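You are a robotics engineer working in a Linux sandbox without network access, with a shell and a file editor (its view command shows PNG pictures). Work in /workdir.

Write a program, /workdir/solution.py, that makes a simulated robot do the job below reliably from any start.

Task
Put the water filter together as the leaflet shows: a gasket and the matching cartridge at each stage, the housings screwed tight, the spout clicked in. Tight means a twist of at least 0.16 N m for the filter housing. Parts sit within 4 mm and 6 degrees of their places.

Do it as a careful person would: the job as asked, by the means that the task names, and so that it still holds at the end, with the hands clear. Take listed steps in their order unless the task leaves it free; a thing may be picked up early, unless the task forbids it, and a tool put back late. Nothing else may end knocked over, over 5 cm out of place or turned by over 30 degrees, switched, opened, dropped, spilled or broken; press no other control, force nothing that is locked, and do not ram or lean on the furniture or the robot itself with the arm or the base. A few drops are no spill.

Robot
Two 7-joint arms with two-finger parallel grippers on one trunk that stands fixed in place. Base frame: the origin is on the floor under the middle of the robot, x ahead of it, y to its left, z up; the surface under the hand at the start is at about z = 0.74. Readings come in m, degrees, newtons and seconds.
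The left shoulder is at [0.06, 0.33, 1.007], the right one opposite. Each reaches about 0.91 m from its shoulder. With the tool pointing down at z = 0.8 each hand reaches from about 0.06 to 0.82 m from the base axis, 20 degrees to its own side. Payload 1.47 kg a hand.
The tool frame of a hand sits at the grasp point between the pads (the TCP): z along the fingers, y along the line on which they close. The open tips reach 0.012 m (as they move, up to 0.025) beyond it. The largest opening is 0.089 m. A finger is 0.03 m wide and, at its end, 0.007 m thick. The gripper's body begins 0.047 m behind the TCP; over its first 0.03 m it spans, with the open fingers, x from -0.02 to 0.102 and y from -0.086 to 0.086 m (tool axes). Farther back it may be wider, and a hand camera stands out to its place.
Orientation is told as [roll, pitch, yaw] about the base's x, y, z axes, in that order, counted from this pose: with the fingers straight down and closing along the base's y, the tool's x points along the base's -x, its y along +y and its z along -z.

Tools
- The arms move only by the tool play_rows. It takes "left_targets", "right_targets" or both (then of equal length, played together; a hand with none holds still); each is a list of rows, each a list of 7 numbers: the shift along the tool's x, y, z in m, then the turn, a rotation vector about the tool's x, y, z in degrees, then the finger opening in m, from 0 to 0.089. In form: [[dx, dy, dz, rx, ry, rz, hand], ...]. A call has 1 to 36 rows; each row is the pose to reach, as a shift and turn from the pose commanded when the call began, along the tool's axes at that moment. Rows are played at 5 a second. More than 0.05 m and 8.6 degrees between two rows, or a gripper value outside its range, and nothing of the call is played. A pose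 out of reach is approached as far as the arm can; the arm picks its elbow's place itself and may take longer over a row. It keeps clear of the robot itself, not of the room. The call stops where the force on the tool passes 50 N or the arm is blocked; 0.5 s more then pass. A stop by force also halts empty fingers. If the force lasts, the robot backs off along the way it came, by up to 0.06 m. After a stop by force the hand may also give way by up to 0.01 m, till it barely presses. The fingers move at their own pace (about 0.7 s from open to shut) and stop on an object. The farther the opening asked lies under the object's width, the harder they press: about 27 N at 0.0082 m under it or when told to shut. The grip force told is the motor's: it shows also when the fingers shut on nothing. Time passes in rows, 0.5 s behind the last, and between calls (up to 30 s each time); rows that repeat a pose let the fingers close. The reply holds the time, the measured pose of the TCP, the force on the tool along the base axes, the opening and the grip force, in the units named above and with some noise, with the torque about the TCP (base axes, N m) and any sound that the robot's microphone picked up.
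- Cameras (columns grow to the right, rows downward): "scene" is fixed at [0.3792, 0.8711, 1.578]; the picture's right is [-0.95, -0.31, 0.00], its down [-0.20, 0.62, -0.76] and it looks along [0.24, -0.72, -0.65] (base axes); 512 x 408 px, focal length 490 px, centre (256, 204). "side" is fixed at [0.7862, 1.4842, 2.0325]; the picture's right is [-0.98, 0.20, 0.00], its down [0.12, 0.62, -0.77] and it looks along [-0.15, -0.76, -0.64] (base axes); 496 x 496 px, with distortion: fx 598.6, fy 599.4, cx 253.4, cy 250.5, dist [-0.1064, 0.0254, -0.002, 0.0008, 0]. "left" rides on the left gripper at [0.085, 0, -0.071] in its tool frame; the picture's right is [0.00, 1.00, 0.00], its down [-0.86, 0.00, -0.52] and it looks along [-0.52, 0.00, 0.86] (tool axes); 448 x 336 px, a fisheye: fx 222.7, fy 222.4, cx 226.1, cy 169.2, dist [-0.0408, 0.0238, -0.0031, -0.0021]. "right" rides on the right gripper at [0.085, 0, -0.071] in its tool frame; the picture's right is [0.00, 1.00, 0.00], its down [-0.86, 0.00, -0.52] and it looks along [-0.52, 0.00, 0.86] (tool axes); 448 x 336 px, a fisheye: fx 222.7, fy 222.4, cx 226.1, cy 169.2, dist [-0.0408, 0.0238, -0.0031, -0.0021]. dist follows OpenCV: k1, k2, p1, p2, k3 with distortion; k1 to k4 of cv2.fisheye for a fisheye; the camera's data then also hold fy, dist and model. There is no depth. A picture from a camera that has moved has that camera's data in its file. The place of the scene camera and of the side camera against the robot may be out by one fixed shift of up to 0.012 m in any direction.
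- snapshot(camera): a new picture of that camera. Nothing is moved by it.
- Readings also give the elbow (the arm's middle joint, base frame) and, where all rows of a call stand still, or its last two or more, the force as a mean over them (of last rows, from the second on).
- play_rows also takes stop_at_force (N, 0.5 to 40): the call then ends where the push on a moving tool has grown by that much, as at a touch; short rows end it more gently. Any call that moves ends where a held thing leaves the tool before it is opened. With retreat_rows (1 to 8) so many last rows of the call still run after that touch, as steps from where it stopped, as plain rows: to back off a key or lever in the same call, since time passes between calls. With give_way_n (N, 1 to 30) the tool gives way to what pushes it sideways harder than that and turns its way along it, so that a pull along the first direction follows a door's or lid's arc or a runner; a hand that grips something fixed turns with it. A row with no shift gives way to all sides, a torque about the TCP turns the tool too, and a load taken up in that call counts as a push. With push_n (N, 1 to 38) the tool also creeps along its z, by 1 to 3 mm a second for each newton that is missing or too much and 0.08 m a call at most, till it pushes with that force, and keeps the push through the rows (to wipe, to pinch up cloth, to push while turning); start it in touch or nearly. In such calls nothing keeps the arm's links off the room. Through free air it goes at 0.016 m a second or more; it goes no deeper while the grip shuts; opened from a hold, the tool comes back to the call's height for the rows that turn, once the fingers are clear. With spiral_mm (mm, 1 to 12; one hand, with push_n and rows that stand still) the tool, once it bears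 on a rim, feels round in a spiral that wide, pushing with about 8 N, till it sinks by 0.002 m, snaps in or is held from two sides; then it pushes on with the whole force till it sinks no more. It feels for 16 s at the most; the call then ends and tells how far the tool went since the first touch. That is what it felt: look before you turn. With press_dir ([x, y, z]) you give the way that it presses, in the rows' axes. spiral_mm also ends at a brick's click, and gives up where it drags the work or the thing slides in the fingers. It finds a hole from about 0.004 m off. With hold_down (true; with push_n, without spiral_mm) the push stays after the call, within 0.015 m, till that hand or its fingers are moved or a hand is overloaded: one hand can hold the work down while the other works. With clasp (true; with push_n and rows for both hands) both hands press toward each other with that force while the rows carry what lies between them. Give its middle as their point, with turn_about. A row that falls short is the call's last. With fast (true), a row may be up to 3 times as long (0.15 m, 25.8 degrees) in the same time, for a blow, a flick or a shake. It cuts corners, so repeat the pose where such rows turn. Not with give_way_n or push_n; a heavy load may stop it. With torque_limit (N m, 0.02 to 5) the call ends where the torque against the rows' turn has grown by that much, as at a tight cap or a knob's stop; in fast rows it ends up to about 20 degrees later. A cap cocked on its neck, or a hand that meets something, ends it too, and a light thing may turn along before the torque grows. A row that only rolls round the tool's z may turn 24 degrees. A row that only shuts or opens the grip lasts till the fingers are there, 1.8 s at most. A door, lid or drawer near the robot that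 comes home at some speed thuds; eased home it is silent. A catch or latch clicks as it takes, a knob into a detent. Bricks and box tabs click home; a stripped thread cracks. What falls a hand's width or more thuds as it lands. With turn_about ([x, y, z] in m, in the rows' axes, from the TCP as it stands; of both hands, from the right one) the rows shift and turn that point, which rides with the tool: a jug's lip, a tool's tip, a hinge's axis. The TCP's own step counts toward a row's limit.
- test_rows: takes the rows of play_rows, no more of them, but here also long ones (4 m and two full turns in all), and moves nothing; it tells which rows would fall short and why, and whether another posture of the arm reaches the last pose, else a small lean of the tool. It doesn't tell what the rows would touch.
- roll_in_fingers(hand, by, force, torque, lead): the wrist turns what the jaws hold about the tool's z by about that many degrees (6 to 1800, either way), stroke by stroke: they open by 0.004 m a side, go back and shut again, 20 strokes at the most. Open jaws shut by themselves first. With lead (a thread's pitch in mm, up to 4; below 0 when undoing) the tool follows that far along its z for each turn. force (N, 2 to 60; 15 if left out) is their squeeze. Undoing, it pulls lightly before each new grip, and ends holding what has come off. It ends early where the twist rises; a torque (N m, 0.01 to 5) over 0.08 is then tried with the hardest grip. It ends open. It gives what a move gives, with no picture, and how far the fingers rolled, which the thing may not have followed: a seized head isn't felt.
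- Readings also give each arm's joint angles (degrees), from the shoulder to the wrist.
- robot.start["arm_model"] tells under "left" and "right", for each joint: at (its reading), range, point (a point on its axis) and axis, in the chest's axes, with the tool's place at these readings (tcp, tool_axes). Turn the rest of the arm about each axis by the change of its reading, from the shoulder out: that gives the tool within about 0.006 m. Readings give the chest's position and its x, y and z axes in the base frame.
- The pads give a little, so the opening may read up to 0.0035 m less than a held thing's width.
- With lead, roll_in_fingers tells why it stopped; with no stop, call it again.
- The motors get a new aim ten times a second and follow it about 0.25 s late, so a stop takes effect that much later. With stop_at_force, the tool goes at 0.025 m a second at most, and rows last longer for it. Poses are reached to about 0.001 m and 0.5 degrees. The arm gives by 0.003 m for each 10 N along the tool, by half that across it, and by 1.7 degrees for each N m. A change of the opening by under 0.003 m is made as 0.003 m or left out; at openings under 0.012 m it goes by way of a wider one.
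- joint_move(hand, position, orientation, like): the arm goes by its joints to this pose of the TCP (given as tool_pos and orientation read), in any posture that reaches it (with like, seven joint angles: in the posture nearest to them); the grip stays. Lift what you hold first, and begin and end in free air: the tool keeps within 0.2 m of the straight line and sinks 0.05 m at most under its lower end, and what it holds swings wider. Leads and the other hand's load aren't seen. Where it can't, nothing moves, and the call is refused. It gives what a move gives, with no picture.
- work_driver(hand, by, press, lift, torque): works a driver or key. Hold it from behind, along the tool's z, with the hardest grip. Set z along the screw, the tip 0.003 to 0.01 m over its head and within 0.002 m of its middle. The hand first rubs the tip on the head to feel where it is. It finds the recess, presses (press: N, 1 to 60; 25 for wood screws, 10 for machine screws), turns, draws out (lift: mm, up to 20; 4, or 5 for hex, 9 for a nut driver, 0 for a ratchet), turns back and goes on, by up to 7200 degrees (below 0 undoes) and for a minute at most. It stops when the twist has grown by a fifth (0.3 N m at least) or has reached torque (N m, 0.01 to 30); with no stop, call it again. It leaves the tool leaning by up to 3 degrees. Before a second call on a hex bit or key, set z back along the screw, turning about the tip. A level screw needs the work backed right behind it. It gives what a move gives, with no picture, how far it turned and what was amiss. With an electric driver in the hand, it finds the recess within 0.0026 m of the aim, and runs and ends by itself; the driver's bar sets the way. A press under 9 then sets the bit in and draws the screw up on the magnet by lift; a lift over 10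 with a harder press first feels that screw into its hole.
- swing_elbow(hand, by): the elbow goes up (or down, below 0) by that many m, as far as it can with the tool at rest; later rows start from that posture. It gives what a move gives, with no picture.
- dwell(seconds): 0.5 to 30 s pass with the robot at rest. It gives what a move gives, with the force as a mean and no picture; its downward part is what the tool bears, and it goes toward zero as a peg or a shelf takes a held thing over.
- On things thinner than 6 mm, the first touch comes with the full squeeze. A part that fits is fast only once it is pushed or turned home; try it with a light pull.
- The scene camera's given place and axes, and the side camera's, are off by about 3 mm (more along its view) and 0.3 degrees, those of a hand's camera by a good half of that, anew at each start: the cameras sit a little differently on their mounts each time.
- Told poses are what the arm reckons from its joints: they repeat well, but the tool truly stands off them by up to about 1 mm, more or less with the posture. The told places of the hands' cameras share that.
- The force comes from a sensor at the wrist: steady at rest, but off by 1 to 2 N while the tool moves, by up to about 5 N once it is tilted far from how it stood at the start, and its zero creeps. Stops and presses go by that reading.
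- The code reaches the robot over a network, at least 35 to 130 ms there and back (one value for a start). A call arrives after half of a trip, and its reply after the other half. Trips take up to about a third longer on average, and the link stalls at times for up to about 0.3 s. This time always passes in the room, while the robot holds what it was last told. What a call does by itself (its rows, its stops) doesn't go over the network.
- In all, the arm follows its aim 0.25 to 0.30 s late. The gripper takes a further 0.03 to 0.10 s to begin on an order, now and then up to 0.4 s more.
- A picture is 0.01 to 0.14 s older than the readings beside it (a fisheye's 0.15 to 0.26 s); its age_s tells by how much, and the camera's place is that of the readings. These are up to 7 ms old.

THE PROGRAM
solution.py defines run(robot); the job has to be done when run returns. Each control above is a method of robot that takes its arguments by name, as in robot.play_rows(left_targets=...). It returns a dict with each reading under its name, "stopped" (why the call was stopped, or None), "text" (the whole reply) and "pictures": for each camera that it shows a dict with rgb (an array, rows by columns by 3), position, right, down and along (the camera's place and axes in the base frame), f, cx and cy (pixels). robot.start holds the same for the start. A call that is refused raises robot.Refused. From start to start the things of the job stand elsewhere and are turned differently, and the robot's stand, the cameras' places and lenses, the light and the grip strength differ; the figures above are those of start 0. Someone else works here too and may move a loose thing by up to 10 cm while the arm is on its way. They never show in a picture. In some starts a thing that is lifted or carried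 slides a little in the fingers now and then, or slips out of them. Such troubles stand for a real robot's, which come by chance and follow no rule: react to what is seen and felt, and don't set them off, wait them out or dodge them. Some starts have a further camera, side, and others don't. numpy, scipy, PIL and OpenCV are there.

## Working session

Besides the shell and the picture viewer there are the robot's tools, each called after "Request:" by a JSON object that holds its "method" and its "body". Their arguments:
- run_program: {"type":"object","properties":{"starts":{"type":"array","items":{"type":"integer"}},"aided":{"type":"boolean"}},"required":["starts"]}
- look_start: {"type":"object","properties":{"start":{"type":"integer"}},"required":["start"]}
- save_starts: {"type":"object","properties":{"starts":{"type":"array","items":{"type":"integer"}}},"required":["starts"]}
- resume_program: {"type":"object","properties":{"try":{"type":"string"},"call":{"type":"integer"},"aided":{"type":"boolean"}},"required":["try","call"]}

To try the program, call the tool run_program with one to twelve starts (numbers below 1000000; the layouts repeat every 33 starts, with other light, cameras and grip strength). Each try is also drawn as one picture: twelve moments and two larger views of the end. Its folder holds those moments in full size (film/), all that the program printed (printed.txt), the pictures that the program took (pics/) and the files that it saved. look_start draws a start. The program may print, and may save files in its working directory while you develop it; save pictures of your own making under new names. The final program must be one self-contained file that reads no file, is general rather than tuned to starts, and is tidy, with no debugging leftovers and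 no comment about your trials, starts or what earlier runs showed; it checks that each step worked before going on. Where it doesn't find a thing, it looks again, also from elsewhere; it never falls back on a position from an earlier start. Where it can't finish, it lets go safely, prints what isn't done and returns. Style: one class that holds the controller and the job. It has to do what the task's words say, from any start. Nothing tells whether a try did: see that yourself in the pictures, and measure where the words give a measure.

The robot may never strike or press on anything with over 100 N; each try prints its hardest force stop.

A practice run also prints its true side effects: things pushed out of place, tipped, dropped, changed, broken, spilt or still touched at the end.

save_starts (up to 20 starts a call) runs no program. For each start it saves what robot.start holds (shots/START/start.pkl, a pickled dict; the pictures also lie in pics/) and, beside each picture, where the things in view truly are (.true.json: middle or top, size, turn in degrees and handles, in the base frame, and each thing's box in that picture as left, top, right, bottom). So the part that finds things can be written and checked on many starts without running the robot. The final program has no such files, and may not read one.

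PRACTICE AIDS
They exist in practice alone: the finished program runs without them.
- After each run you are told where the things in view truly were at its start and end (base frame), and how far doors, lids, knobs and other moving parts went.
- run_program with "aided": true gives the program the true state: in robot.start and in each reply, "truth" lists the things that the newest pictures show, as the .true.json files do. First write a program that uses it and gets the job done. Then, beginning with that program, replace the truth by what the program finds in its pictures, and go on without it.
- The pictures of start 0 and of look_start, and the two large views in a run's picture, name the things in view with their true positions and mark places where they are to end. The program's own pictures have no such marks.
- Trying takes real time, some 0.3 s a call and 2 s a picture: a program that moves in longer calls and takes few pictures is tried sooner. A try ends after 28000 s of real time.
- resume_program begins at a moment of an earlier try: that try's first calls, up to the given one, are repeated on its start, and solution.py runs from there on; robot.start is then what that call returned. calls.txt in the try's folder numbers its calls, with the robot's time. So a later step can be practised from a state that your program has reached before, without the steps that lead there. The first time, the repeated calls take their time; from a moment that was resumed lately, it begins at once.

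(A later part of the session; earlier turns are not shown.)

```bash
cd /workdir; cat src/c_motion.py src/d_seeing.py
```

```text
class FilterAssembler:
    """The controller of both arms, what they see, and the job."""

    def __init__(self, robot):
        self.robot = robot
        self.readings = dict(robot.start)
        self.aim = {hand: self.pose(hand) for hand in HANDS}
        self.opening = {hand: WIDE_OPEN for hand in HANDS}
        self.load = {hand: None for hand in HANDS}
        self.mounting = {hand: np.zeros(6) for hand in HANDS}
        self.table_middle = 0.0
        self.base = None
        self.loose = []
        self.fitted = []
        self.cartridges = CARTRIDGES
        self.last_seen = np.zeros(3)
        self.rolled = dict.fromkeys(STAGES, 0.0)
        self.heard = ""

    # ------------------------------------------------------------------ readings and rows

    def pose(self, hand):
        angles = Rotation.from_euler("xyz", self.readings[hand + "_orientation"], degrees=True)
        return np.array(self.readings[hand + "_tool_pos"], float), angles.as_matrix() @ FINGERS_DOWN

    def gap(self, hand):
        return self.readings[hand + "_finger_gap"]

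    def joints(self, hand):
        return self.readings[hand + "_joint angles"]

    def held(self, hand):
        """The hand's load where it is now."""
        return moved(self.load[hand], self.pose(hand))

    def command(self, name, **arguments):
        reply = getattr(self.robot, name)(**arguments)
        self.readings.update(reply)
        self.heard += str(reply.get("heard", ""))
        return reply

    def rows(self, hand, poses):
        start, axes = self.aim[hand]
        rows, last = [], np.zeros(3)
        for p, frame in poses:
            swing = Rotation.from_matrix(axes.T @ frame).as_rotvec(degrees=True)
            last = min((swing, swing - 360 * unit(swing)), key=lambda v: np.linalg.norm(v - last))
            rows.append([*map(float, axes.T @ (p - start)), *map(float, last), float(self.opening[hand])])
        return rows

    def follow(self, hand, poses, **options):
        """Plays the poses as rows. The reply tells under "arrived" whether the last one was reached."""
        while True:
            rows = self.rows(hand, poses[:36])
            count = next((i for i, row in enumerate(rows) if np.linalg.norm(row[3:6]) > 165), len(rows))
            reply = self.command("play_rows", **{hand + "_targets": rows[:count]}, **options)
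            self.aim[hand], poses = poses[count - 1], poses[count:]
            reply["arrived"] = not reply["stopped"] and self.lag(hand) < 4
            if reply["stopped"] or "push_n" in options or self.lag(hand) > 1.5:
                self.aim[hand] = self.pose(hand)
            self.check_load(hand)
            if reply["stopped"] and (not options or "held thing left" in reply["stopped"]):
                raise RuntimeError(f"the {hand} arm was stopped: {reply['stopped']}")
            if not poses or not reply["arrived"]:
                return reply

    def grips(self, hand):
        return self.readings[hand + "_finger_force"] > 0.9 and self.gap(hand) > 0.004

    def check_load(self, hand):
        part = self.load[hand]
        if part and not self.grips(hand):
            self.command("dwell", seconds=1.0)
            if not self.grips(hand):
                self.last_seen, self.load[hand] = self.held(hand).foot, None
                raise RuntimeError(f"the {part.kind} slipped out of the fingers")

    def lag(self, hand):
        """How far the tool stands from its aim, in millimetres or in degrees."""
        (p, frame), (aim, aim_frame) = self.pose(hand), self.aim[hand]
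        return max(1000 * np.linalg.norm(p - aim), np.degrees(Rotation.from_matrix(frame.T @ aim_frame).magnitude()))

    def glide(self, hand, p=None, frame=None, step=0.03, rest=0, **options):
        """A short straight move, then `rest` rows standing still."""
        start, axes = self.aim[hand]
        shift = np.zeros(3) if p is None else p - start
        swing = np.zeros(3) if frame is None else Rotation.from_matrix(axes.T @ frame).as_rotvec()
        count = int(max(1, np.ceil(np.linalg.norm(shift) / step), np.ceil(np.degrees(np.linalg.norm(swing)) / 7)))
        poses = [(start + shift * t, axes @ Rotation.from_rotvec(swing * t).as_matrix())
                 for t in np.arange(1, count + 1) / count]
        return self.follow(hand, poses + poses[-1:] * rest, **options)

    def shift(self, hand, by, **options):
        return self.glide(hand, self.aim[hand][0] + by, **options)

    def settle(self, hand, p, frame):
        """Goes to a pose nearby, and makes up for what the arm misses it by."""
        self.glide(hand, p, frame, step=0.015, rest=2)
        for _ in range(3):
            miss = p - self.pose(hand)[0]
            if np.linalg.norm(miss) < 0.0003:
                break
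            self.shift(hand, miss, rest=2)

    def set_fingers(self, hand, opening, rest=2):
        self.opening[hand] = opening
        return self.glide(hand, rest=rest)

    def down(self, hand):
        """The way down in the tool's axes."""
        return [float(v) for v in -self.aim[hand][1][2]]

    # ------------------------------------------------------------------ reach and room

    @staticmethod
    def wrist(hand, p, fingers):
        """How far the arm is stretched, and the way from the tool's axis to the wrist joint."""
        arm = p - WRIST_LENGTH * fingers - SHOULDER[hand]
        inward = unit(np.cross(np.cross(UP, arm), fingers))
        return np.linalg.norm(arm + WRIST_OFFSET * inward, axis=-1), inward

    @staticmethod
    def crosswise(hand, p, fingers):
        """How far the fingers point across the arm's plane; at 1 the wrist locks."""
        return abs((unit(np.cross(UP, p - WRIST_LENGTH * fingers - SHOULDER[hand])) * fingers).sum(-1))

    def reaches(self, hand, p, frame):
        return self.wrist(hand, p, frame[:, 2])[0] <= MAX_STRETCH

    def twist(self, hand, p, frame):
        """The roll of the tool against the arm; the last joint has its stops near 0 and 360."""
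        inward = self.wrist(hand, p, frame[:, 2])[1]
        return np.degrees(np.arctan2(-np.cross(inward, frame[:, 0]) @ frame[:, 2], inward @ frame[:, 0])) % 360

    def twist_now(self, hand):
        twist = self.twist(hand, *self.aim[hand])
        by_joint = 180 + self.joints(hand)[6] * side_of(hand)
        return twist + 360 * round((by_joint - twist) / 360)

    def clearance(self, poses, spheres, ignore=None):
        """The least room round these spheres, which ride with the tool, at each pose."""
        frames = np.array([frame for _, frame in poses])
        points = np.array([p for p, _ in poses])[:, None] + spheres[:, :3] @ frames.transpose(0, 2, 1)
        return (self.room(points, ignore) - spheres[:, 3]).min(1)

    def bulk(self, hand):
        """The gripper and its load as spheres."""
        if self.load[hand]:
            return np.vstack([gripper_spheres(self.gap(hand)), part_spheres(self.load[hand])])
        return gripper_spheres(self.opening[hand])

    def room(self, points, ignore=None):
        """The distance from each point to the table, the leaflet, the fridge or the nearest known thing."""
        x, y, z = np.moveaxis(points - [0, self.table_middle, 0], -1, 0)
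        furniture = [prism_distance(TABLE_FRONT - x, z, 0, TABLE),
                     prism_distance(np.maximum(LEAFLET_FOOT + 0.01 - x, abs(y) - 0.35), z, 0, TABLE + 0.27),
                     prism_distance(np.maximum(TABLE_FRONT + 0.08 - x, y + TABLE_HALF_WIDTH + 0.03), z, 0, 2)]
        return np.min(furniture + [distance_to(thing, points) for thing in self.things(ignore)], 0)

    def things(self, but=None):
        """Everything that is known to stand on the table."""
        fitted = [moved(part, pose_of(self.base)) for part in self.fitted if part is not but]
        return [thing for thing in (self.base, *self.loose) if thing and thing is not but] + fitted

    def on_base(self, y, z, x=0.0):
        return self.base.foot + self.base.axes @ [x, y, z - TABLE]

    def seat(self, kind, y):
        """A part as it sits in its place on the base."""
        return new_part(kind, self.on_base(y, HEIGHTS[kind][1]), self.base.axes)

    # ------------------------------------------------------------------ travelling

    def leg(self, hand, start, end, step, angle_step):
        """Evenly spaced poses from one (position, finger direction, twist) to another."""
        def poses_at(shares):
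            p, fingers, twist = (a + (b - a) * shares[:, None] for a, b in zip(start, end))
            fingers = unit(fingers)
            inward = self.wrist(hand, p, fingers)[1]
            x = np.cos(np.radians(twist)) * inward - np.sin(np.radians(twist)) * np.cross(fingers, inward)
            return p, np.stack([x, np.cross(fingers, x), fingers], -1)

        shares = np.linspace(0, 1, 61)
        p, frames = poses_at(shares)
        turns = np.degrees(Rotation.from_matrix(frames[:-1].transpose(0, 2, 1) @ frames[1:]).magnitude())
        effort = np.r_[0, np.cumsum(np.maximum(np.linalg.norm(p[1] - p[0]) / step, turns / angle_step) + 1e-9)]
        marks = np.linspace(0, effort[-1], int(np.ceil(effort[-1])) + 1)[1:]
        return list(zip(*poses_at(np.interp(marks, effort, shares))))

    def drawn_in(self, hand, p, fingers):
        """The point moved towards the shoulder until the arm reaches it."""
        while self.wrist(hand, p, fingers)[0] > MAX_STRETCH - 0.004:
            p = p + 0.005 * unit(at_height(SHOULDER[hand] - p, 0))
        return p

    def routes(self, hand, start, end):
        """Ways from start to end: straight, over the top, or round by the table's front."""
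        yield [start, end]
        for height in max(start[0][2], end[0][2]) + np.array([0, 0.02, 0.04, 0.07, 0.1, 0.14, 0.18, 0.24]):
            first, last = [(self.drawn_in(hand, at_height(p, height), fingers), fingers, twist)
                           for p, fingers, twist in (start, end)]
            yield [start, first, last, end]
            before = [(np.array([min(p[0], TABLE_FRONT + 0.08), p[1], p[2]]), fingers, twist)
                      for p, fingers, twist in (first, last)]
            yield [start, first, *before, last, end]

    def route_is_free(self, hand, route, margin):
        """Whether the route is in reach and keeps the margin; near its ends, a share of the room that there is."""
        bulk = self.bulk(hand)
        ends = [self.clearance(self.leg(hand, stop, stop, 1, 1), bulk)[0] for stop in (route[0], route[-1])]
        for a, b in zip(route, route[1:]):
            poses = self.leg(hand, a, b, 0.012, 5)
            places, fingers = np.array([p for p, _ in poses]), np.array([frame[:, 2] for _, frame in poses])
            needed = np.full(len(poses), margin)
            for stop, room in zip((route[0], route[-1]), ends):
                sideways = np.linalg.norm((places - stop[0])[:, :2], axis=1)
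                needed = np.minimum(needed, min(0.6 * room, room - 0.001) + 0.2 * np.maximum(sideways - 0.02, 0))
            if self.wrist(hand, places, fingers)[0].max() > MAX_STRETCH + 0.004 \
                    or self.crosswise(hand, places, fingers).max() > 0.9 or (self.clearance(poses, bulk) < needed).any():
                return False
        return True

    def arm_can(self, hand, poses):
        picks = np.unique(np.linspace(0, len(poses) - 1, 30).round().astype(int))
        reply = self.robot.test_rows(**{hand + "_targets": self.rows(hand, [poses[i] for i in picks])})
        return "fall short" not in reply["text"]

    def travel(self, hand, p, frame):
        """Takes the tool to the pose by a way that is free and in reach. Tells whether it got there."""
        if not self.load[hand] and self.is_contorted(hand):
            self.straighten(hand)
        now = self.twist_now(hand)
        twist = self.twist(hand, p, frame)
        twists = sorted((t for t in (twist - 360, twist, twist + 360) if -10 < t < 370), key=lambda t: abs(t - now))
        start = (self.aim[hand][0], self.aim[hand][1][:, 2], now)
        for margin, twist in product((0.015, 0.005), twists):
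            free = (route for route in self.routes(hand, start, (p, frame[:, 2], twist))
                    if self.route_is_free(hand, route, margin))
            for route, _ in zip(free, range(3)):
                poses = []
                for a, b in zip(route, route[1:]):
                    if np.linalg.norm(a[0] - b[0]) > 1e-4 or a[2] != b[2] or b is route[-1]:
                        poses += self.leg(hand, a, b, 0.032 if self.load[hand] else 0.045, 8)
                        poses.append(poses[-1])
                if self.arm_can(hand, poses):
                    return self.follow(hand, poses)["arrived"]
        return False

    def swing_to(self, hand, p, frame):
        """Goes to the pose by the joints, into the posture with the elbow on top. Only for free air."""
        side = side_of(hand)
        like = [-side * bearing(p - SHOULDER[hand]), 25, 0, 90, 0, 65, side * (self.twist(hand, p, frame) - 180)]
        angles = Rotation.from_matrix(frame @ FINGERS_DOWN).as_euler("xyz", degrees=True)
        try:
            reply = self.command("joint_move", hand=hand, position=[float(v) for v in p],
                                 orientation=[float(v) for v in angles], like=[float(v) for v in like])
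        except self.robot.Refused:
            return False
        self.aim[hand] = (p, frame)
        if reply["stopped"] or self.lag(hand) > 1:
            self.aim[hand] = self.pose(hand)
        return not reply["stopped"]

    def is_contorted(self, hand):
        """Whether the elbow or the wrist has turned over, or would on the way to pointing down."""
        _, _, upper_arm, _, forearm, wrist, _ = self.joints(hand)
        return abs(upper_arm) > 80 or abs(forearm) > 110 or wrist < 10

    def parking(self, hand):
        return PARKING[hand], tool_frame(bearing(PARKING[hand] - SHOULDER[hand]) + np.clip(self.twist_now(hand), 30, 330))

    def straighten(self, hand):
        p, frame = self.aim[hand]
        self.glide(hand, self.drawn_in(hand, at_height(p, PARKING[hand][2]), frame[:, 2]), rest=1)
        self.swing_to(hand, *self.parking(hand))

    def park(self, hand):
        if not self.load[hand] and np.linalg.norm(self.aim[hand][0] - PARKING[hand]) > 0.02:
            if not self.travel(hand, *self.parking(hand)):
                self.straighten(hand)

    # ------------------------------------------------------------------ seeing

    def look(self, hand):
        picture = self.command("snapshot", camera=hand)["pictures"][hand]
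        view = new_view(hand, picture, self.pose(hand), self.gap(hand))
        remount(view, self.mounting[hand])
        return view

    def look_from(self, hand, p, frame):
        """The view from this pose in a list, which is empty if the hand can't get there."""
        self.park(other(hand))
        return [self.look(hand)] if self.travel(hand, self.drawn_in(hand, p, frame[:, 2]), frame) else []

    def look_at(self, hand, target, yaw, distance, steepness):
        """Looks at the target from `steepness` above the level, clear of the fingers."""
        frame = tool_frame(yaw, max(0.0, 70 - steepness))
        eye = target + distance * (np.sin(np.radians(steepness)) * UP - np.cos(np.radians(steepness)) * heading(yaw))
        return self.look_from(hand, eye - frame @ CAMERA_PLACE, frame)

    def occluders(self, part):
        return self.things(part) + [self.held(hand) for hand in HANDS if self.load[hand]]

    def borne_out(self, part, views, others):
        """Whether the views prove the part. A single one is a close look at a known thing, and less is asked of it."""
        if not views:
            return False
        share, *scores = evidence(part, views, others)
        return share > 0.15 and (scores > np.array(PROOF[part.kind]) * (0.65 if len(views) == 1 else 1)).all()

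    def known(self, kind):
        return [thing for thing in self.loose if thing.kind == kind]

    def forget(self, part):
        self.loose = [thing for thing in self.loose if thing is not part]

    def tray_under(self, p):
        return next((tray for tray in self.known("tray") if distance_to(tray, at_height(p, TABLE)) < 0.001), None)

    def floor_under(self, p):
        return TRAY_FLOOR if self.tray_under(p) else BASE_TOP if distance_to(self.base, at_height(p, TABLE)) < 0.001 else TABLE

    def rest(self, part):
        """Lets a round part that seems about upright stand on what is under it."""
        if lean_of(part) < 6:
            tray = self.tray_under(part.foot)
            levels = (self.floor_under(part.foot), RIB_TOP if tray else BOSS_TOP)
            part.foot = at_height(middle(part), min(levels, key=lambda z: abs(z - part.foot[2])))
            part.axes = tray.axes if tray else np.eye(3)

    def locate(self, part, views):
        """Fits a resting thing to the views, and tells whether it is really there."""
        others = self.occluders(part)
        if part.kind in ("base", "tray"):
            refine(part, views, (0.004, 0.004, 0, 0, 0, 2), (6, 3, 2, 2), others)
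        elif part.kind == "spout":
            refine(part, views, (0.002, 0.002, 0.0005, 1, 1, 3), (3, 2, 2), others)
        else:
            if len(views) > 1:
                refine(part, views, (0.005, 0.005, 0.003, 4, 4, 6), others=others)
                self.rest(part)
            refine(part, views, (0.003, 0.003, 0.0002, 0, 0, 3 * (lean_of(part) > 45)), others=others)
        return self.borne_out(part, views, others)

    def crowds(self, part):
        """Whether the thing would lie where another one is, or in the leaflet."""
        if part.kind == "tray":
            return any(distance_to(thing, part.foot) < 0.05 for thing in (self.base, *self.known("tray")))
        spheres = part_spheres(part)
        return (spheres[:, 0] + spheres[:, 3]).max() > LEAFLET_FOOT + 0.01 or any(np.linalg.norm(middle(thing) - middle(part)) < 0.02
                   or (distance_to(thing, spheres[:, :3]) - spheres[:, 3]).min() < -0.004
                   for thing in self.things() if thing.kind != "tray")

    def candidates(self, kind, scans):
        """Where a thing of this kind may be, each with the views that show the place."""
        if kind == "spout":
            for tray, (views, low, high) in product(self.known("tray"), scans):
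                if (low < tray.foot[:2]).all() and (tray.foot[:2] < high).all():
                    yield moved(new_part(kind, SPOUT_HOLDER, turn([0, -1, 0], 2)), pose_of(tray)), views
        found = [(score, part, views) for views, low, high in scans for score, part in guesses(kind, views, low, high)]
        tried = []
        for _, part, views in sorted(found, key=lambda entry: -entry[0])[:150]:
            if len(tried) < 12 and not self.crowds(part) and all(np.linalg.norm(middle(part) - p) > 0.008 for p in tried):
                tried.append(middle(part))
                yield part, views

    def take_stock(self, scans):
        """Checks the known things against the scans, and looks in them for the missing ones."""
        for thing, (views, low, high) in product(list(self.loose), scans):
            if (low < thing.foot[:2]).all() and (thing.foot[:2] < high).all() and not self.locate(thing, views):
                self.forget(thing)
        for kind in COUNT:
            for part, views in self.candidates(kind, scans) if self.missing(kind) else ():
                if self.locate(part, views) and not self.crowds(part):
                    if kind == "housing" and lean_of(part) > 45 and ribbing(part, views, 0.009) > ribbing(part, views, 0.112):
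                        part = new_part(kind, along(part, SIZE[kind][1]), part.axes * [1, -1, -1])
                        self.locate(part, views)
                    self.loose.append(part)
                if not self.missing(kind):
                    break

    def missing(self, kind):
        return COUNT[kind] - sum(thing.kind == kind for thing in (*self.loose, *self.fitted, *self.load.values()) if thing)

    def scan(self, offset, yaws=(15, 55, 95), distance=0.34):
        """Views of one part of the table from several sides, and the corners of that part."""
        y = self.table_middle + offset
        hand = "left" if y > 0 else "right"
        centre = np.array([0.70 if offset else 0.62, y, 0.77])
        views = [view for yaw in yaws for view in self.look_at(hand, centre, side_of(hand) * yaw, distance, 62)]
        if len(views) < 2:
            raise RuntimeError("the table can't be looked over")
        return views, np.array([TABLE_FRONT + 0.02, y - 0.2]), np.array([LEAFLET_FOOT + 0.02, y + 0.2])

    def search(self, kind, near):
        """Looks over the table, first round `near`, till all things of this kind are found."""
        offsets = sorted((-0.35, 0, 0.35), key=lambda offset: abs(self.table_middle + offset - near[1]))
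        for manner, offset in product(({}, {"yaws": (0, 35, 75, 120), "distance": 0.3}), offsets):
            if self.missing(kind):
                self.take_stock([self.scan(offset, **manner)])
        if not self.known(kind):
            raise RuntimeError(f"no {kind} is to be found")

    def find_base(self, hand):
        side = side_of(hand)
        for y, yaw in ((0.1, 0), (0.2, -20), (0.0, 20)):
            views = self.look_from(hand, np.array([0.48, side * y, 1.03]), tool_frame(side * yaw, 12))
            for _, base in guesses("base", views, (0.5, -0.25), (0.8, 0.25))[:3] if views else ():
                refine(base, views, (0.01, 0.01, 0, 0, 0, 3), (8, 5, 3, 2))
                if self.borne_out(base, views, ()):
                    self.base = base
                    return views
        raise RuntimeError("the filter's base is not to be found")

    def check_base(self, hand):
        """Fits the base anew to what this hand sees, which also takes out most of the arm's own error."""
        if not self.locate(self.base, [self.look(hand)]):
            self.find_base(hand)
            raise RuntimeError("the base is not where it was")

    def inspect_load(self, hand):
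        """Finds how the load really sits in the fingers: by the hand's own camera, or from the side by the other one's."""
        kind, views = self.load[hand].kind, [self.look(hand)]
        if (kind == "spout" or not self.fit_load(hand, views)) and kind != "gasket":
            for view in self.look_at(other(hand), middle(self.held(hand)), 90 * side_of(hand), 0.32, 30):
                mask_gripper(view, self.pose(hand), self.gap(hand))
                self.fit_load(hand, [view])
            self.park(other(hand))

    def fit_load(self, hand, views):
        """Fits the load to the views, allowing that it slid or swung in the fingers. Tells whether it was found."""
        (p, frame), others = self.pose(hand), self.things()
        parts = [moved(self.load[hand], (p - slide * UP, frame @ turn([0, 1, 0], swing)))
                 for slide, swing in product((0, 0.006, 0.012, 0.018, -0.006, -0.012), (0, -4, 4, -9, 9))]
        part = best_fit(parts, views, (0.003, 0.0007, 0.003, 0.7, 3, 0.5), others, frame)
        found = self.borne_out(part, views, others)
        if found:
            self.load[hand] = moved(part, inverse((p, frame)))
        return found

    def calibrate(self, hand):
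        """Finds the base, and how the camera really sits on the hand, by turning the hand over the base."""
        views = self.find_base(hand)
        self.table_middle = self.base.foot[1]
        side = side_of(hand)
        p = np.array([self.base.foot[0] - 0.025, self.table_middle + side * 0.05, 0.925])
        frames = [tool_frame(bearing(p - SHOULDER[hand]) + 180 + side * twist) for twist in range(160, -161, -80)]
        views += self.look_from(hand, p, frames[0])
        views += [self.look(hand) for frame in frames[1:] if self.swing_to(hand, p, frame)]
        self.mounting[hand] += refine(self.base, views, (0.01, 0.01, 0.0007, 0.2, 0.2, 3), (8, 5, 3, 2, 2), camera_spread=1)
        self.base = new_part("base", at_height(self.base.foot, TABLE), turn(UP, bearing(self.base.axes[:, 0])))
        if len(views) < 4 or not self.borne_out(self.base, views, ()):
            raise RuntimeError(f"the {hand} camera doesn't agree with its hand")

    def read_labels(self):
        """The cartridge that each stage takes, by the coloured marks on the base's front, or else as on the leaflet."""
        marks = np.array([[self.on_base(stage + y, z, -BASE_HALF[0]) for y in (0.029, 0.033) for z in (0.756, 0.76)]
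                          for stage in STAGES])
        for hand, yaw in (("left", 0), ("left", -20), ("right", 15)):
            for view in self.look_at(hand, marks.mean((0, 1)), yaw, 0.22, 40):
                black, blue = (sample(view.maps[colour], project(view, marks)).mean(1) for colour in ("black", "blue"))
                if min(black.max(), blue.max()) > 0.5 and black.argmax() != blue.argmax():
                    return [{black.argmax(): "carbon", blue.argmax(): "mineral"}.get(i, "sediment") for i in range(3)]
        return CARTRIDGES

    def survey(self):
        scans = []
        for hand, offset in (("right", -0.35), ("left", 0.35)):
            self.calibrate(hand)
            scans.append(self.scan(offset))
        self.take_stock(scans)
        self.cartridges = self.read_labels()
```

```bash
cd /workdir; cat src/e_handling.py src/f_job.py; cat dev/dbg3.py
```

```text
    # ------------------------------------------------------------------ choosing grips

    def effort(self, hand, p, frame, rise, kind, ignore):
        """How awkward it is to stand at this pose, to rise from it and to back off; infinite if it can't be done."""
        crosswise, twist = self.crosswise(hand, p, frame[:, 2]), self.twist(hand, p, frame)
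        if crosswise > 0.75 or not self.reaches(hand, p + rise * UP, frame) or not self.reaches(hand, p, frame):
            return np.inf
        ways = [0 * UP, rise / 2 * UP, rise * UP, -0.03 * frame[:, 2], -0.06 * frame[:, 2]]
        room = self.clearance([(p + way, frame) for way in ways], gripper_spheres(OPENINGS[kind][0]), ignore).min()
        return (np.inf if room < 0.0015 else 2500 * max(0.0, 0.012 - room)) + 25 * crosswise ** 2 \
            + 0.02 * abs(twist - self.twist_now(hand)) + 0.3 * max(0.0, abs(twist - 180) - 160)

    def grip(self, part, drop, spin, lean):
        """The pose of the tool in the part's frame, with the fingertips clear of what the part rests on."""
        frame = tool_frame(spin, lean)
        point = np.array([-0.012 * (part.kind == "spout"), 0, SIZE[part.kind][1] - drop])
        p, axes = chained(pose_of(part), (point, frame))
        corner = abs(axes[2, :2]) @ [0.015, OPENINGS[part.kind][0] / 2 + 0.007]
        height = p[2] - self.floor_under(p) - 0.001 - corner
        depth = tip_reach(OPENINGS[part.kind][2]) - height / max(-axes[2, 2], 0.1)
        return point - np.clip(depth, 0, 0.022) * frame[:, 2], frame

    def placements(self, hand, load, berth, steepest):
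        """The poses of the tool that put this load at the berth, the handiest first."""
        rise, found = berth.hover - berth.foot[2], []
        if angle_between(load.axes[:, 2], -UP) <= steepest:
            for spin in (0,) if load.kind == "spout" else range(0, 360, 15):
                p, frame = chained((berth.foot, berth.axes @ turn(UP, spin)), inverse(pose_of(load)))
                found.append((self.effort(hand, p, frame, rise, load.kind, berth.support), (p, frame)))
        return handiest(found)

    def plans(self, part, berth, steepest):
        """The hands and grips that take the part to the berth, the handiest first."""
        keyed = part.kind == "spout" or part.kind == "gasket" and abs(part.foot[2] - RIB_TOP) < 0.002
        found = []
        for hand, (drop, lean) in product(HANDS, HOLDS[part.kind]):
            picks = []
            for spin in range(0, 360, 180 if keyed else 15) if abs(lean) <= steepest else ():
                grip = self.grip(part, drop, spin, lean)
                p, frame = chained(pose_of(part), grip)
                if frame[2, 2] < -0.68 and abs(frame[2, 1]) < 0.3:
                    effort = self.effort(hand, p, frame, 0.02, part.kind, part)
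                    effort += 0.4 * abs(lean) + 40 * abs(frame[2, 1]) + 30 * np.linalg.norm(p - SHOULDER[hand])
                    effort += 2000 * max(0.0, (middle(part) - p) @ frame[:, 2]) * (part.kind == "gasket")
                    picks.append((effort, (hand, grip)))
            found += [(effort, (hand, grip)) for effort, (_, grip) in sorted(picks, key=lambda entry: entry[0])[:2]
                      if effort < np.inf
                      and (not berth or self.placements(hand, new_part(part.kind, *inverse(grip)), berth, steepest))]
        return handiest(found)

    def berth(self, kind, y):
        """The place on the base that a part is carried to."""
        hover, z = HEIGHTS[kind]
        foot = self.on_base(y, BOSS_TOP if kind == "gasket" else z)
        return SimpleNamespace(kind=kind, y=y, foot=foot, axes=self.base.axes, hover=hover, support=self.base)

    def free_spots(self, kind):
        """Places on the table in front of the base where a part can stand, and both hands can reach it."""
        spots = [np.array([TABLE_FRONT + 0.085, y, TABLE]) for y in (0, -0.08, 0.08, -0.15, 0.15, -0.22, 0.22)]
        return [SimpleNamespace(kind=kind, foot=p, axes=np.eye(3), hover=TABLE + 0.03, support=None) for p in spots
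                if min(distance_to(thing, p + 0.01 * UP) for thing in self.things()) > 0.05]

    # ------------------------------------------------------------------ taking and carrying

    def approach(self, hand, part, grip, back):
        """Stands `back` behind the grip and looks at the part once more. Tells whether the hand got there."""
        p, frame = chained(pose_of(part), grip)
        views = self.look_from(hand, p - back * frame[:, 2], frame)
        if views and not self.locate(part, views):
            self.forget(part)
            raise RuntimeError(f"the {part.kind} is not where it was")
        return bool(views)

    def close_on(self, hand, kind, p, frame):
        """Puts the open fingers round a part, and shuts them."""
        _, shut, width = OPENINGS[kind]
        self.settle(hand, p - 0.035 * frame[:, 2], frame)
        if self.shift(hand, 0.035 * frame[:, 2], step=0.005, rest=1, stop_at_force=6)["stopped"]:
            raise RuntimeError(f"the fingers met something on their way to the {kind}")
        self.set_fingers(hand, shut, rest=4)
        if not self.grips(hand) or min(abs(self.gap(hand) - w) for w in (width, 2 * SIZE[kind][0])) > 0.005:
            self.set_fingers(hand, OPENINGS[kind][0])
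            raise RuntimeError(f"the fingers missed the {kind}")

    def fetch(self, berth):
        """Picks up a part for the berth, with a grip that serves there or else at a free spot. Gives the hand."""
        kind = berth.kind
        if self.missing(kind):
            self.search(kind, self.last_seen)
        parts = sorted(self.known(kind), key=lambda part: (lean_of(part) > 45, np.linalg.norm(part.foot - berth.foot)))
        goals = [(berth, 26)] + [(spot, 110) for spot in self.free_spots(kind)[:2]] + [(None, 110)]
        for (goal, steepest), part in product(goals, parts):
            self.last_seen = part.foot
            for hand, grip in self.plans(part, goal, steepest)[:5]:
                self.opening[hand] = OPENINGS[kind][0]
                if self.approach(hand, part, grip, 0.13) and self.approach(hand, part, grip, 0.06) \
                        and self.arm_can(hand, [chained(pose_of(part), grip)]):
                    self.forget(part)
                    self.close_on(hand, kind, *chained(pose_of(part), grip))
                    self.load[hand] = new_part(kind, *inverse(grip))
                    self.shift(hand, (0.06 if kind == "spout" else 0.02) * UP, step=0.01)
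                    return hand
        raise RuntimeError(f"there is no way to take the {kind}")

    def upright_at(self, hand, foot, frame=None):
        """The pose of the tool, near `frame`, at which its load stands upright with its foot at this place."""
        frame = self.aim[hand][1] if frame is None else frame
        frame = turn_between(frame @ self.load[hand].axes[:, 2], UP) @ frame
        return foot - frame @ self.load[hand].foot, frame

    def hover(self, hand, berth):
        """Holds the load right over its berth. Tells whether this grip allows that."""
        for _, frame in self.placements(hand, self.load[hand], berth, 32)[:4]:
            if berth.kind != "gasket":
                spots = sorted(self.free_spots(berth.kind), key=lambda spot: abs(spot.foot[1] - berth.foot[1]))
                if not spots or not self.travel(hand, *self.upright_at(hand, spots[0].foot + 0.025 * UP, frame)):
                    continue
                self.glide(hand, rest=1)
                self.inspect_load(hand)
            if self.travel(hand, *self.upright_at(hand, at_height(berth.foot, berth.hover), frame)):
                self.glide(hand, rest=1)
                self.check_base(hand)
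                self.settle(hand, *self.upright_at(hand, self.on_base(berth.y, berth.hover)))
                return True
        return False

    def lower(self, hand, z, step=0.002):
        """Lowers the load till its foot is at this height or it touches. Gives the height of its foot."""
        self.shift(hand, (z - self.held(hand).foot[2]) * UP, step=step, rest=1, stop_at_force=4)
        return self.held(hand).foot[2]

    def let_go(self, hand):
        """Opens the fingers and draws them off the part. Gives the part."""
        part, self.load[hand] = self.held(hand), None
        self.last_seen = part.foot
        self.set_fingers(hand, OPENINGS[part.kind][0], rest=3)
        self.withdraw(hand)
        return part

    def withdraw(self, hand, back=0.06):
        p, frame = self.aim[hand]
        self.glide(hand, self.drawn_in(hand, p - back * frame[:, 2], frame[:, 2]), step=0.012, rest=1)

    def set_down(self, hand):
        """Stands the load on a free spot of the table."""
        for spot in self.free_spots(self.load[hand].kind):
            for p, frame in self.placements(hand, self.load[hand], spot, 115)[:3]:
                if self.travel(hand, p + 0.025 * UP, frame):
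                    self.glide(hand, rest=1)
                    self.inspect_load(hand)
                    self.glide(hand, *self.upright_at(hand, spot.foot + 0.015 * UP), rest=1)
                    self.lower(hand, TABLE - 0.015)
                    self.loose.append(new_part(spot.kind, at_height(self.let_go(hand).foot, TABLE)))
                    return
        self.lay_down(hand)

    def lay_down(self, hand):
        """Puts the load on a free spot of the table as it hangs, with its top towards the robot if it lies."""
        load, frame = self.load[hand], self.aim[hand][1]
        if lean_of(self.held(hand)) > 45:
            frame = turn(UP, 180 - bearing(frame @ load.axes[:, 2])) @ frame
        spheres = part_spheres(moved(load, (0 * UP, frame)))
        lowest = at_height(spheres.mean(0), (spheres[:, 2] - spheres[:, 3]).min())
        for spot in self.free_spots(load.kind):
            if self.travel(hand, spot.foot + 0.025 * UP - lowest, frame):
                self.lower(hand, self.held(hand).foot[2] - 0.035)
                self.loose.append(self.let_go(hand))
                return
        raise RuntimeError("there is no place to put the part down")

    def bring(self, berth):
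        """Gets a part to hover over the berth, taking a new hold on the way if need be. Gives the hand."""
        for _ in range(3):
            hand = next((hand for hand in HANDS if self.load[hand]), None) or self.fetch(berth)
            if self.hover(hand, berth):
                return hand
            self.set_down(hand)
        raise RuntimeError(f"the {berth.kind} can't be brought to its place")

    # ------------------------------------------------------------------ the job

    def seen_at(self, kind, y, views):
        """The part that the views show in or on this place of the base; None if they show none."""
        seat, others = self.seat(kind, y), self.things()
        parts = [new_part(kind, seat.foot + rise * UP, seat.axes) for rise in (0, 0.006)]
        if kind == "gasket":
            parts += [new_part(kind, seat.foot + 0.008 * UP + off * heading(yaw), turn(heading(yaw + 90), 18))
                      for off, yaw in product((0.002, 0.007, 0.012), np.arange(0, 360, 45.0))]
        tilt = 5 if kind == "gasket" else 2
        part = best_fit(parts, views, (0.003, 0.003, 0.004, tilt, tilt, 1), others)
        return part if self.borne_out(part, views, others) else None

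    def sits(self, part, y):
        off = middle(part) - middle(self.seat(part.kind, y))
        return max(np.hypot(*off[:2]), abs(off[2])) < 0.004 and lean_of(part) < 6 and (part.kind != "spout" or "snap" in self.heard)

    def nearer_hand(self, y):
        return "left" if self.on_base(y, TABLE)[1] > 0 else "right"

    def fit(self, kind, y, put_in):
        """Brings a part to its place and puts it in, unless one that was lost from sight is there already."""
        part = None
        if self.missing(kind):
            target = middle(self.seat(kind, y))
            part = self.seen_at(kind, y, [view for yaw in (-30, 30) for view in self.look_at(self.nearer_hand(y), target, yaw, 0.25, 55)])
        if not part:
            hand = self.bring(self.berth(kind, y))
            put_in(hand, y)
            self.let_go(hand)
            part = self.seen_at(kind, y, [self.look(hand)])
        if part and kind == "gasket" and not self.sits(part, y):
            part = self.ease_down(part, y)
        if not part or not self.sits(part, y):
            self.loose += [part] if part and kind != "gasket" else []
            raise RuntimeError(f"the {kind} is not seen to sit in its place")
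        self.fitted.append(moved(self.seat(kind, y), inverse(pose_of(self.base))))

    def lower_tips(self, hand, z, step):
        """Lowers the load till the fingertips are at this height."""
        spheres, (p, frame) = gripper_spheres(self.gap(hand)), self.pose(hand)
        tips = p[2] + (spheres[:, :3] @ frame[2] - spheres[:, 3]).min()
        self.lower(hand, self.held(hand).foot[2] - (tips - z), step)

    def put_gasket_in(self, hand, y):
        """The ring is carried squeezed to an oval; it is round again once it is down over the spigot."""
        self.lower_tips(hand, BOSS_TOP + 0.003, 0.005)
        self.glide(hand, rest=2)
        if self.gap(hand) < 0.05:
            raise RuntimeError("the gasket isn't round")
        self.inspect_load(hand)
        self.settle(hand, *self.upright_at(hand, self.on_base(y, self.held(hand).foot[2])))
        self.lower_tips(hand, BASE_TOP + 0.002, 0.002)

    def ease_down(self, ring, y):
        """Nudges the low side of a ring that hangs on its boss inwards, and presses it down. Gives the ring as it is then."""
        hand, low = self.nearer_hand(y), unit(at_height(ring.axes[:, 2], 0))
        over = lambda p, tips, gap: at_height(p, tips + tip_reach(gap))
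        frame = min((tool_frame(bearing(low) + spin) for spin in (90, -90)),
                    key=lambda frame: abs(self.twist(hand, ring.foot, frame) - 180))
        self.opening[hand] = 0.066
        if not self.look_from(hand, over(ring.foot, 0.83, 0.066), frame):
            raise RuntimeError("the gasket is out of reach")
        self.check_base(hand)
        self.glide(hand, over(ring.foot, BASE_TOP + 0.002, 0.0575), step=0.005, stop_at_force=4)
        self.opening[hand] = 0.0575
        self.glide(hand, over(self.on_base(y, TABLE) - 0.0025 * low, BASE_TOP + 0.002, 0.0575), step=0.002, rest=2)
        self.opening[hand] = 0.064
        self.glide(hand, over(self.on_base(y, TABLE), BASE_TOP + 0.002, 0.0575), rest=1)
        self.shift(hand, 0.025 * UP, step=0.01)
        self.set_fingers(hand, 0.047)
        self.glide(hand, over(self.on_base(y, TABLE), BASE_TOP + 0.004, 0.047), step=0.003, stop_at_force=4)
        self.withdraw(hand, 0.03)
        self.opening[hand] = OPENINGS["gasket"][0]
        self.withdraw(hand, 0.03)
        return self.seen_at("gasket", y, [self.look(hand)])

    def put_cartridge_in(self, hand, _):
        if self.lower(hand, BOSS_TOP - 0.008) > BOSS_TOP + 0.008:
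            self.glide(hand, rest=4, push_n=8, spiral_mm=5, press_dir=self.down(hand))
        if self.held(hand).foot[2] > BOSS_TOP + 0.008:
            raise RuntimeError("the cartridge doesn't go over its spigot")

    def put_housing_on(self, hand, _):
        if self.lower(hand, BOSS_TOP + 0.012, step=0.005) > BOSS_TOP + 0.014 \
                or self.lower(hand, BASE_TOP - 0.002) > BOSS_TOP + 0.005:
            raise RuntimeError("the housing doesn't go over its stage")

    def put_spout_in(self, hand, y):
        """Tries places round the aim, lifting between them, till the stem is in the socket; then pushes it home."""
        for radius, yaw in [(0.0, 0), *product((0.0013, 0.0026), (0, 180, 60, 240, 120, 300))]:
            self.settle(hand, *self.upright_at(hand, self.on_base(y, SOCKET_TOP + 0.01) + radius * heading(yaw)))
            if self.lower(hand, SOCKET_TOP - 0.02) < SOCKET_TOP - 0.006:
                break
            self.shift(hand, 0.006 * UP)
        else:
            raise RuntimeError("the spout doesn't go into its socket")
        self.heard = ""
        for _ in range(3):
            if "snap" not in self.heard:
                self.glide(hand, rest=5, push_n=19, press_dir=self.down(hand))
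        self.shift(hand, ARM_GIVE * self.readings[hand + "_wrist_force"][2] * UP, step=0.004)
        if "snap" not in self.heard:
            raise RuntimeError("the spout doesn't click in")

    def fit_gasket(self, stage):
        self.fit("gasket", STAGES[stage], self.put_gasket_in)

    def fit_cartridge(self, stage):
        self.fit(self.cartridges[stage], STAGES[stage], self.put_cartridge_in)

    def fit_housing(self, stage):
        self.fit("housing", STAGES[stage], self.put_housing_on)

    def fit_spout(self):
        self.fit("spout", SOCKET, self.put_spout_in)

    def screw_housing(self, stage):
        y, z = STAGES[stage], HEIGHTS["housing"][1] + SIZE["housing"][1] - 0.012
        hand = self.nearer_hand(y)
        frame = tool_frame(bearing(self.on_base(y, z) - SHOULDER[hand]) + 270)
        self.park(other(hand))
        self.opening[hand] = OPENINGS["housing"][0]
        if not self.travel(hand, self.on_base(y, z + 0.05), frame):
            raise RuntimeError("the housing is out of reach")
        self.check_base(hand)
        self.close_on(hand, "housing", self.on_base(y, z), frame)
        reply = self.command("roll_in_fingers", hand=hand, by=1800, force=20, torque=TIGHT_TORQUE, lead=THREAD_PITCH)
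        self.aim[hand], self.opening[hand] = self.pose(hand), OPENINGS["housing"][0]
        self.withdraw(hand)
        self.rolled[y] += abs(reply["fingers rolled"])
        if "torque asked for" not in (reply["stopped"] or "") or self.rolled[y] < 0.75 * THREAD_ANGLE:
            raise RuntimeError("the housing isn't screwed down")

    def recover(self):
        """Takes the hands up and away from whatever went wrong."""
        for hand in HANDS:
            if self.load[hand]:
                self.shift(hand, max(0.0, HEIGHTS[self.load[hand].kind][0] - self.held(hand).foot[2]) * UP, step=0.01)
            elif self.aim[hand][0][2] < 1.0:
                if self.grips(hand):
                    self.set_fingers(hand, min(WIDE_OPEN, self.gap(hand) + 0.018))
                self.withdraw(hand, 0.08)

    def attempt(self, step, *arguments):
        """Runs a step till it works, within reason. Tells whether it did."""
        for tries in range(8):
            try:
                if tries:
                    self.recover()
                step(*arguments)
                return True
            except (RuntimeError, self.robot.Refused) as trouble:
                print(f"Trouble: {trouble}.")
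        return False

    def clear_hands(self):
        for hand in HANDS:
            if self.load[hand]:
                self.set_down(hand)
            self.park(hand)

    def steps(self):
        stages = list(enumerate(("left", "middle", "right")))
        return [("find the parts", self.survey),
                *[(f"seat the {name} gasket", self.fit_gasket, i) for i, name in stages[::-1]],
                *[(f"seat the {name} cartridge", self.fit_cartridge, i) for i, name in stages[::-1]],
                *[(f"{verb} the {name} housing", step, i) for i, name in stages
                  for verb, step in (("put on", self.fit_housing), ("tighten", self.screw_housing))],
                ("click the spout in", self.fit_spout)]

    def assemble(self):
        steps = self.steps()
        while steps and self.attempt(*steps[0][1:]):
            steps.pop(0)
        if not self.attempt(self.clear_hands):
            steps.append(("take the hands clear",))
        print("Not done: " + ", ".join(step[0] for step in steps) + "." if steps else "The water filter is put together.")


import pickle, builtins, time, traceback, re
def log(*a):
    with open('log.txt','a') as f: builtins.print(*a,file=f)
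np.set_printoptions(precision=1,suppress=True,linewidth=200)
def mm(v): return '['+' '.join('%.1f'%(1000*x) for x in np.atleast_1d(v))+']'
def print(*a): log('!!',*a); builtins.print(*a)
class Dbg(FilterAssembler):
    def __init__(s,robot):
        super().__init__(robot); s.views=[]; s.tag=''; s.truth=[]; s.ncall=0; s.tv=0; s.states={}; s.nc=0
    def t(s): return '%d/%d'%(s.readings['time_s'],s.ncall)
    def squeeze(s,h): return s.readings[h+'_finger_force']
    def J(s,h): return 'J'+str([int(j) for j in s.joints(h)])
    def command(s,name,**k):
        r=super().command(name,**k); s.ncall+=1
        if name=='snapshot':
            s.truth=r.get('truth') or []; h=k['camera']
            p=dict(r['pictures'][h]); p['rgb']=cv2.imencode('.png',p['rgb'])[1]
            s.views.append(dict(tag=s.tag,hand=h,pic=p,pose=s.pose(h),gap=s.gap(h),truth=s.truth,mount=s.mounting[h].copy(),load=s.load[h] and vars(s.load[h]).copy(),oload=s.load[other(h)] and vars(s.held(other(h))).copy(),opose=s.pose(other(h)),ogap=s.gap(other(h)),things=[vars(t).copy() for t in s.things()],t=s.t()))
        heard=[l for l in r['text'].split('\n') if l.startswith('heard')]
        if heard: log('  ',s.t(),name,heard)
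        if r['stopped'] and 'changed by as much' not in r['stopped']: log('  ',s.t(),name,'STOP',r['stopped'][:160])
        if name=='roll_in_fingers': log('  ',s.t(),'rolled',r['fingers rolled'],r['strokes'],mm(s.pose(k['hand'])[0]))
        if 'spiral_mm' in k: log('  ',s.t(),'FEEL')
        return r
    def err(s,part):
        T=[t for t in s.truth if part.kind in t['name']]
        if not T: return 'tilt %.1f'%lean_of(part)
        c=middle(part)
        if part.kind=='spout': c=c-0.028*part.axes[:,0]
        t=min(T,key=lambda t:np.linalg.norm(np.array(t['centre'])-c)); e=c-t['centre']
        if part.kind in('base','tray'): e[2]=0
        return 'err %s tilt %.1f/%s'%(mm(e),lean_of(part),t['tilt'])+(' yaw %.1f/%s'%(bearing(part.axes[:,0]),t['yaw']+90) if part.kind in('base','tray','spout') else '')
    def borne_out(s,part,views,others):
        ok=super().borne_out(part,views,others)
        if views:
            ev=evidence(part,views,others)
            if ok or len(views)<3 or ev[1]>0.25: log('    ','v%d'%(len(s.views)-1),part.kind,'OK' if ok else 'NO',len(views),'ev %.2f %.2f %.2f'%ev,mm(middle(part)),s.err(part))
        return ok
    def arm_can(s,hand,poses):
        ok=super().arm_can(hand,poses); s.ncall+=1; s.nc+=not ok
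        return ok
    def travel(s,hand,p,frame,**k):
        s.nc=0; ok=super().travel(hand,p,frame,**k)
        if not ok or s.nc: log('  ',s.t(),'travel ok' if ok else 'TRAVEL FAILED',hand,mm(p),frame[:,2],'tw %d lag %.1f cannot %d'%(s.twist(hand,p,frame),s.lag(hand),s.nc),s.J(hand))
        return ok
    def straighten(s,hand):
        a=s.J(hand); super().straighten(hand); log('  ',s.t(),'STRAIGHTEN',hand,a,s.J(hand))
    def attempt(s,step,*a):
        s.tag=step.__name__+str(a); log(s.t(),s.tag,'cpu %d'%time.process_time())
        s.states[s.ncall]=pickle.dumps({k:v for k,v in vars(s).items() if k not in('robot','views','states','readings','truth')})
        return super().attempt(step,*a)
    def close_on(s,hand,kind,p,frame):
        try: super().close_on(hand,kind,p,frame)
        finally: log('  ',s.t(),'grip',hand,kind,'lean %d twist %d'%(angle_between(frame[:,2],-UP),s.twist(hand,p,frame)),'gap',s.gap(hand),s.squeeze(hand),'miss',mm(s.pose(hand)[0]-p),'Fz',s.readings[hand+'_wrist_force'][2])
    def lower(s,hand,z,*a,**k):
        r=super().lower(hand,z,*a,**k); log('  ',s.t(),'lower to',mm(z),'got',mm(s.held(hand).foot),'F',s.readings[hand+'_wrist_force'],'gap',s.gap(hand),s.squeeze(hand),'lean %d twist %d'%(angle_between(s.aim[hand][1][:,2],-UP),s.twist_now(hand))); return r
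    def inspect_load(s,hand):
        a=s.load[hand]; super().inspect_load(hand); b=s.load[hand]
        log('     in hand change',mm(b.foot-a.foot),np.degrees(Rotation.from_matrix(b.axes@a.axes.T).as_rotvec()))
    def set_down(s,hand):
        log('  ',s.t(),'SET DOWN'); return super().set_down(hand)
    def scan(s,*a,**k):
        log('  ',s.t(),'scan',a,k); return super().scan(*a,**k)
def go(s,f):
    t0=time.time()
    try: f()
    except Exception: log(traceback.format_exc()); builtins.print('CRASHED')
    finally: log(s.t(),'real %d'%(time.time()-t0)); pickle.dump(s.views,open('views.pkl','wb')); pickle.dump(s.states,open('states.pkl','wb'))
def run(robot):
    s=Dbg(robot); go(s,s.assemble)
```

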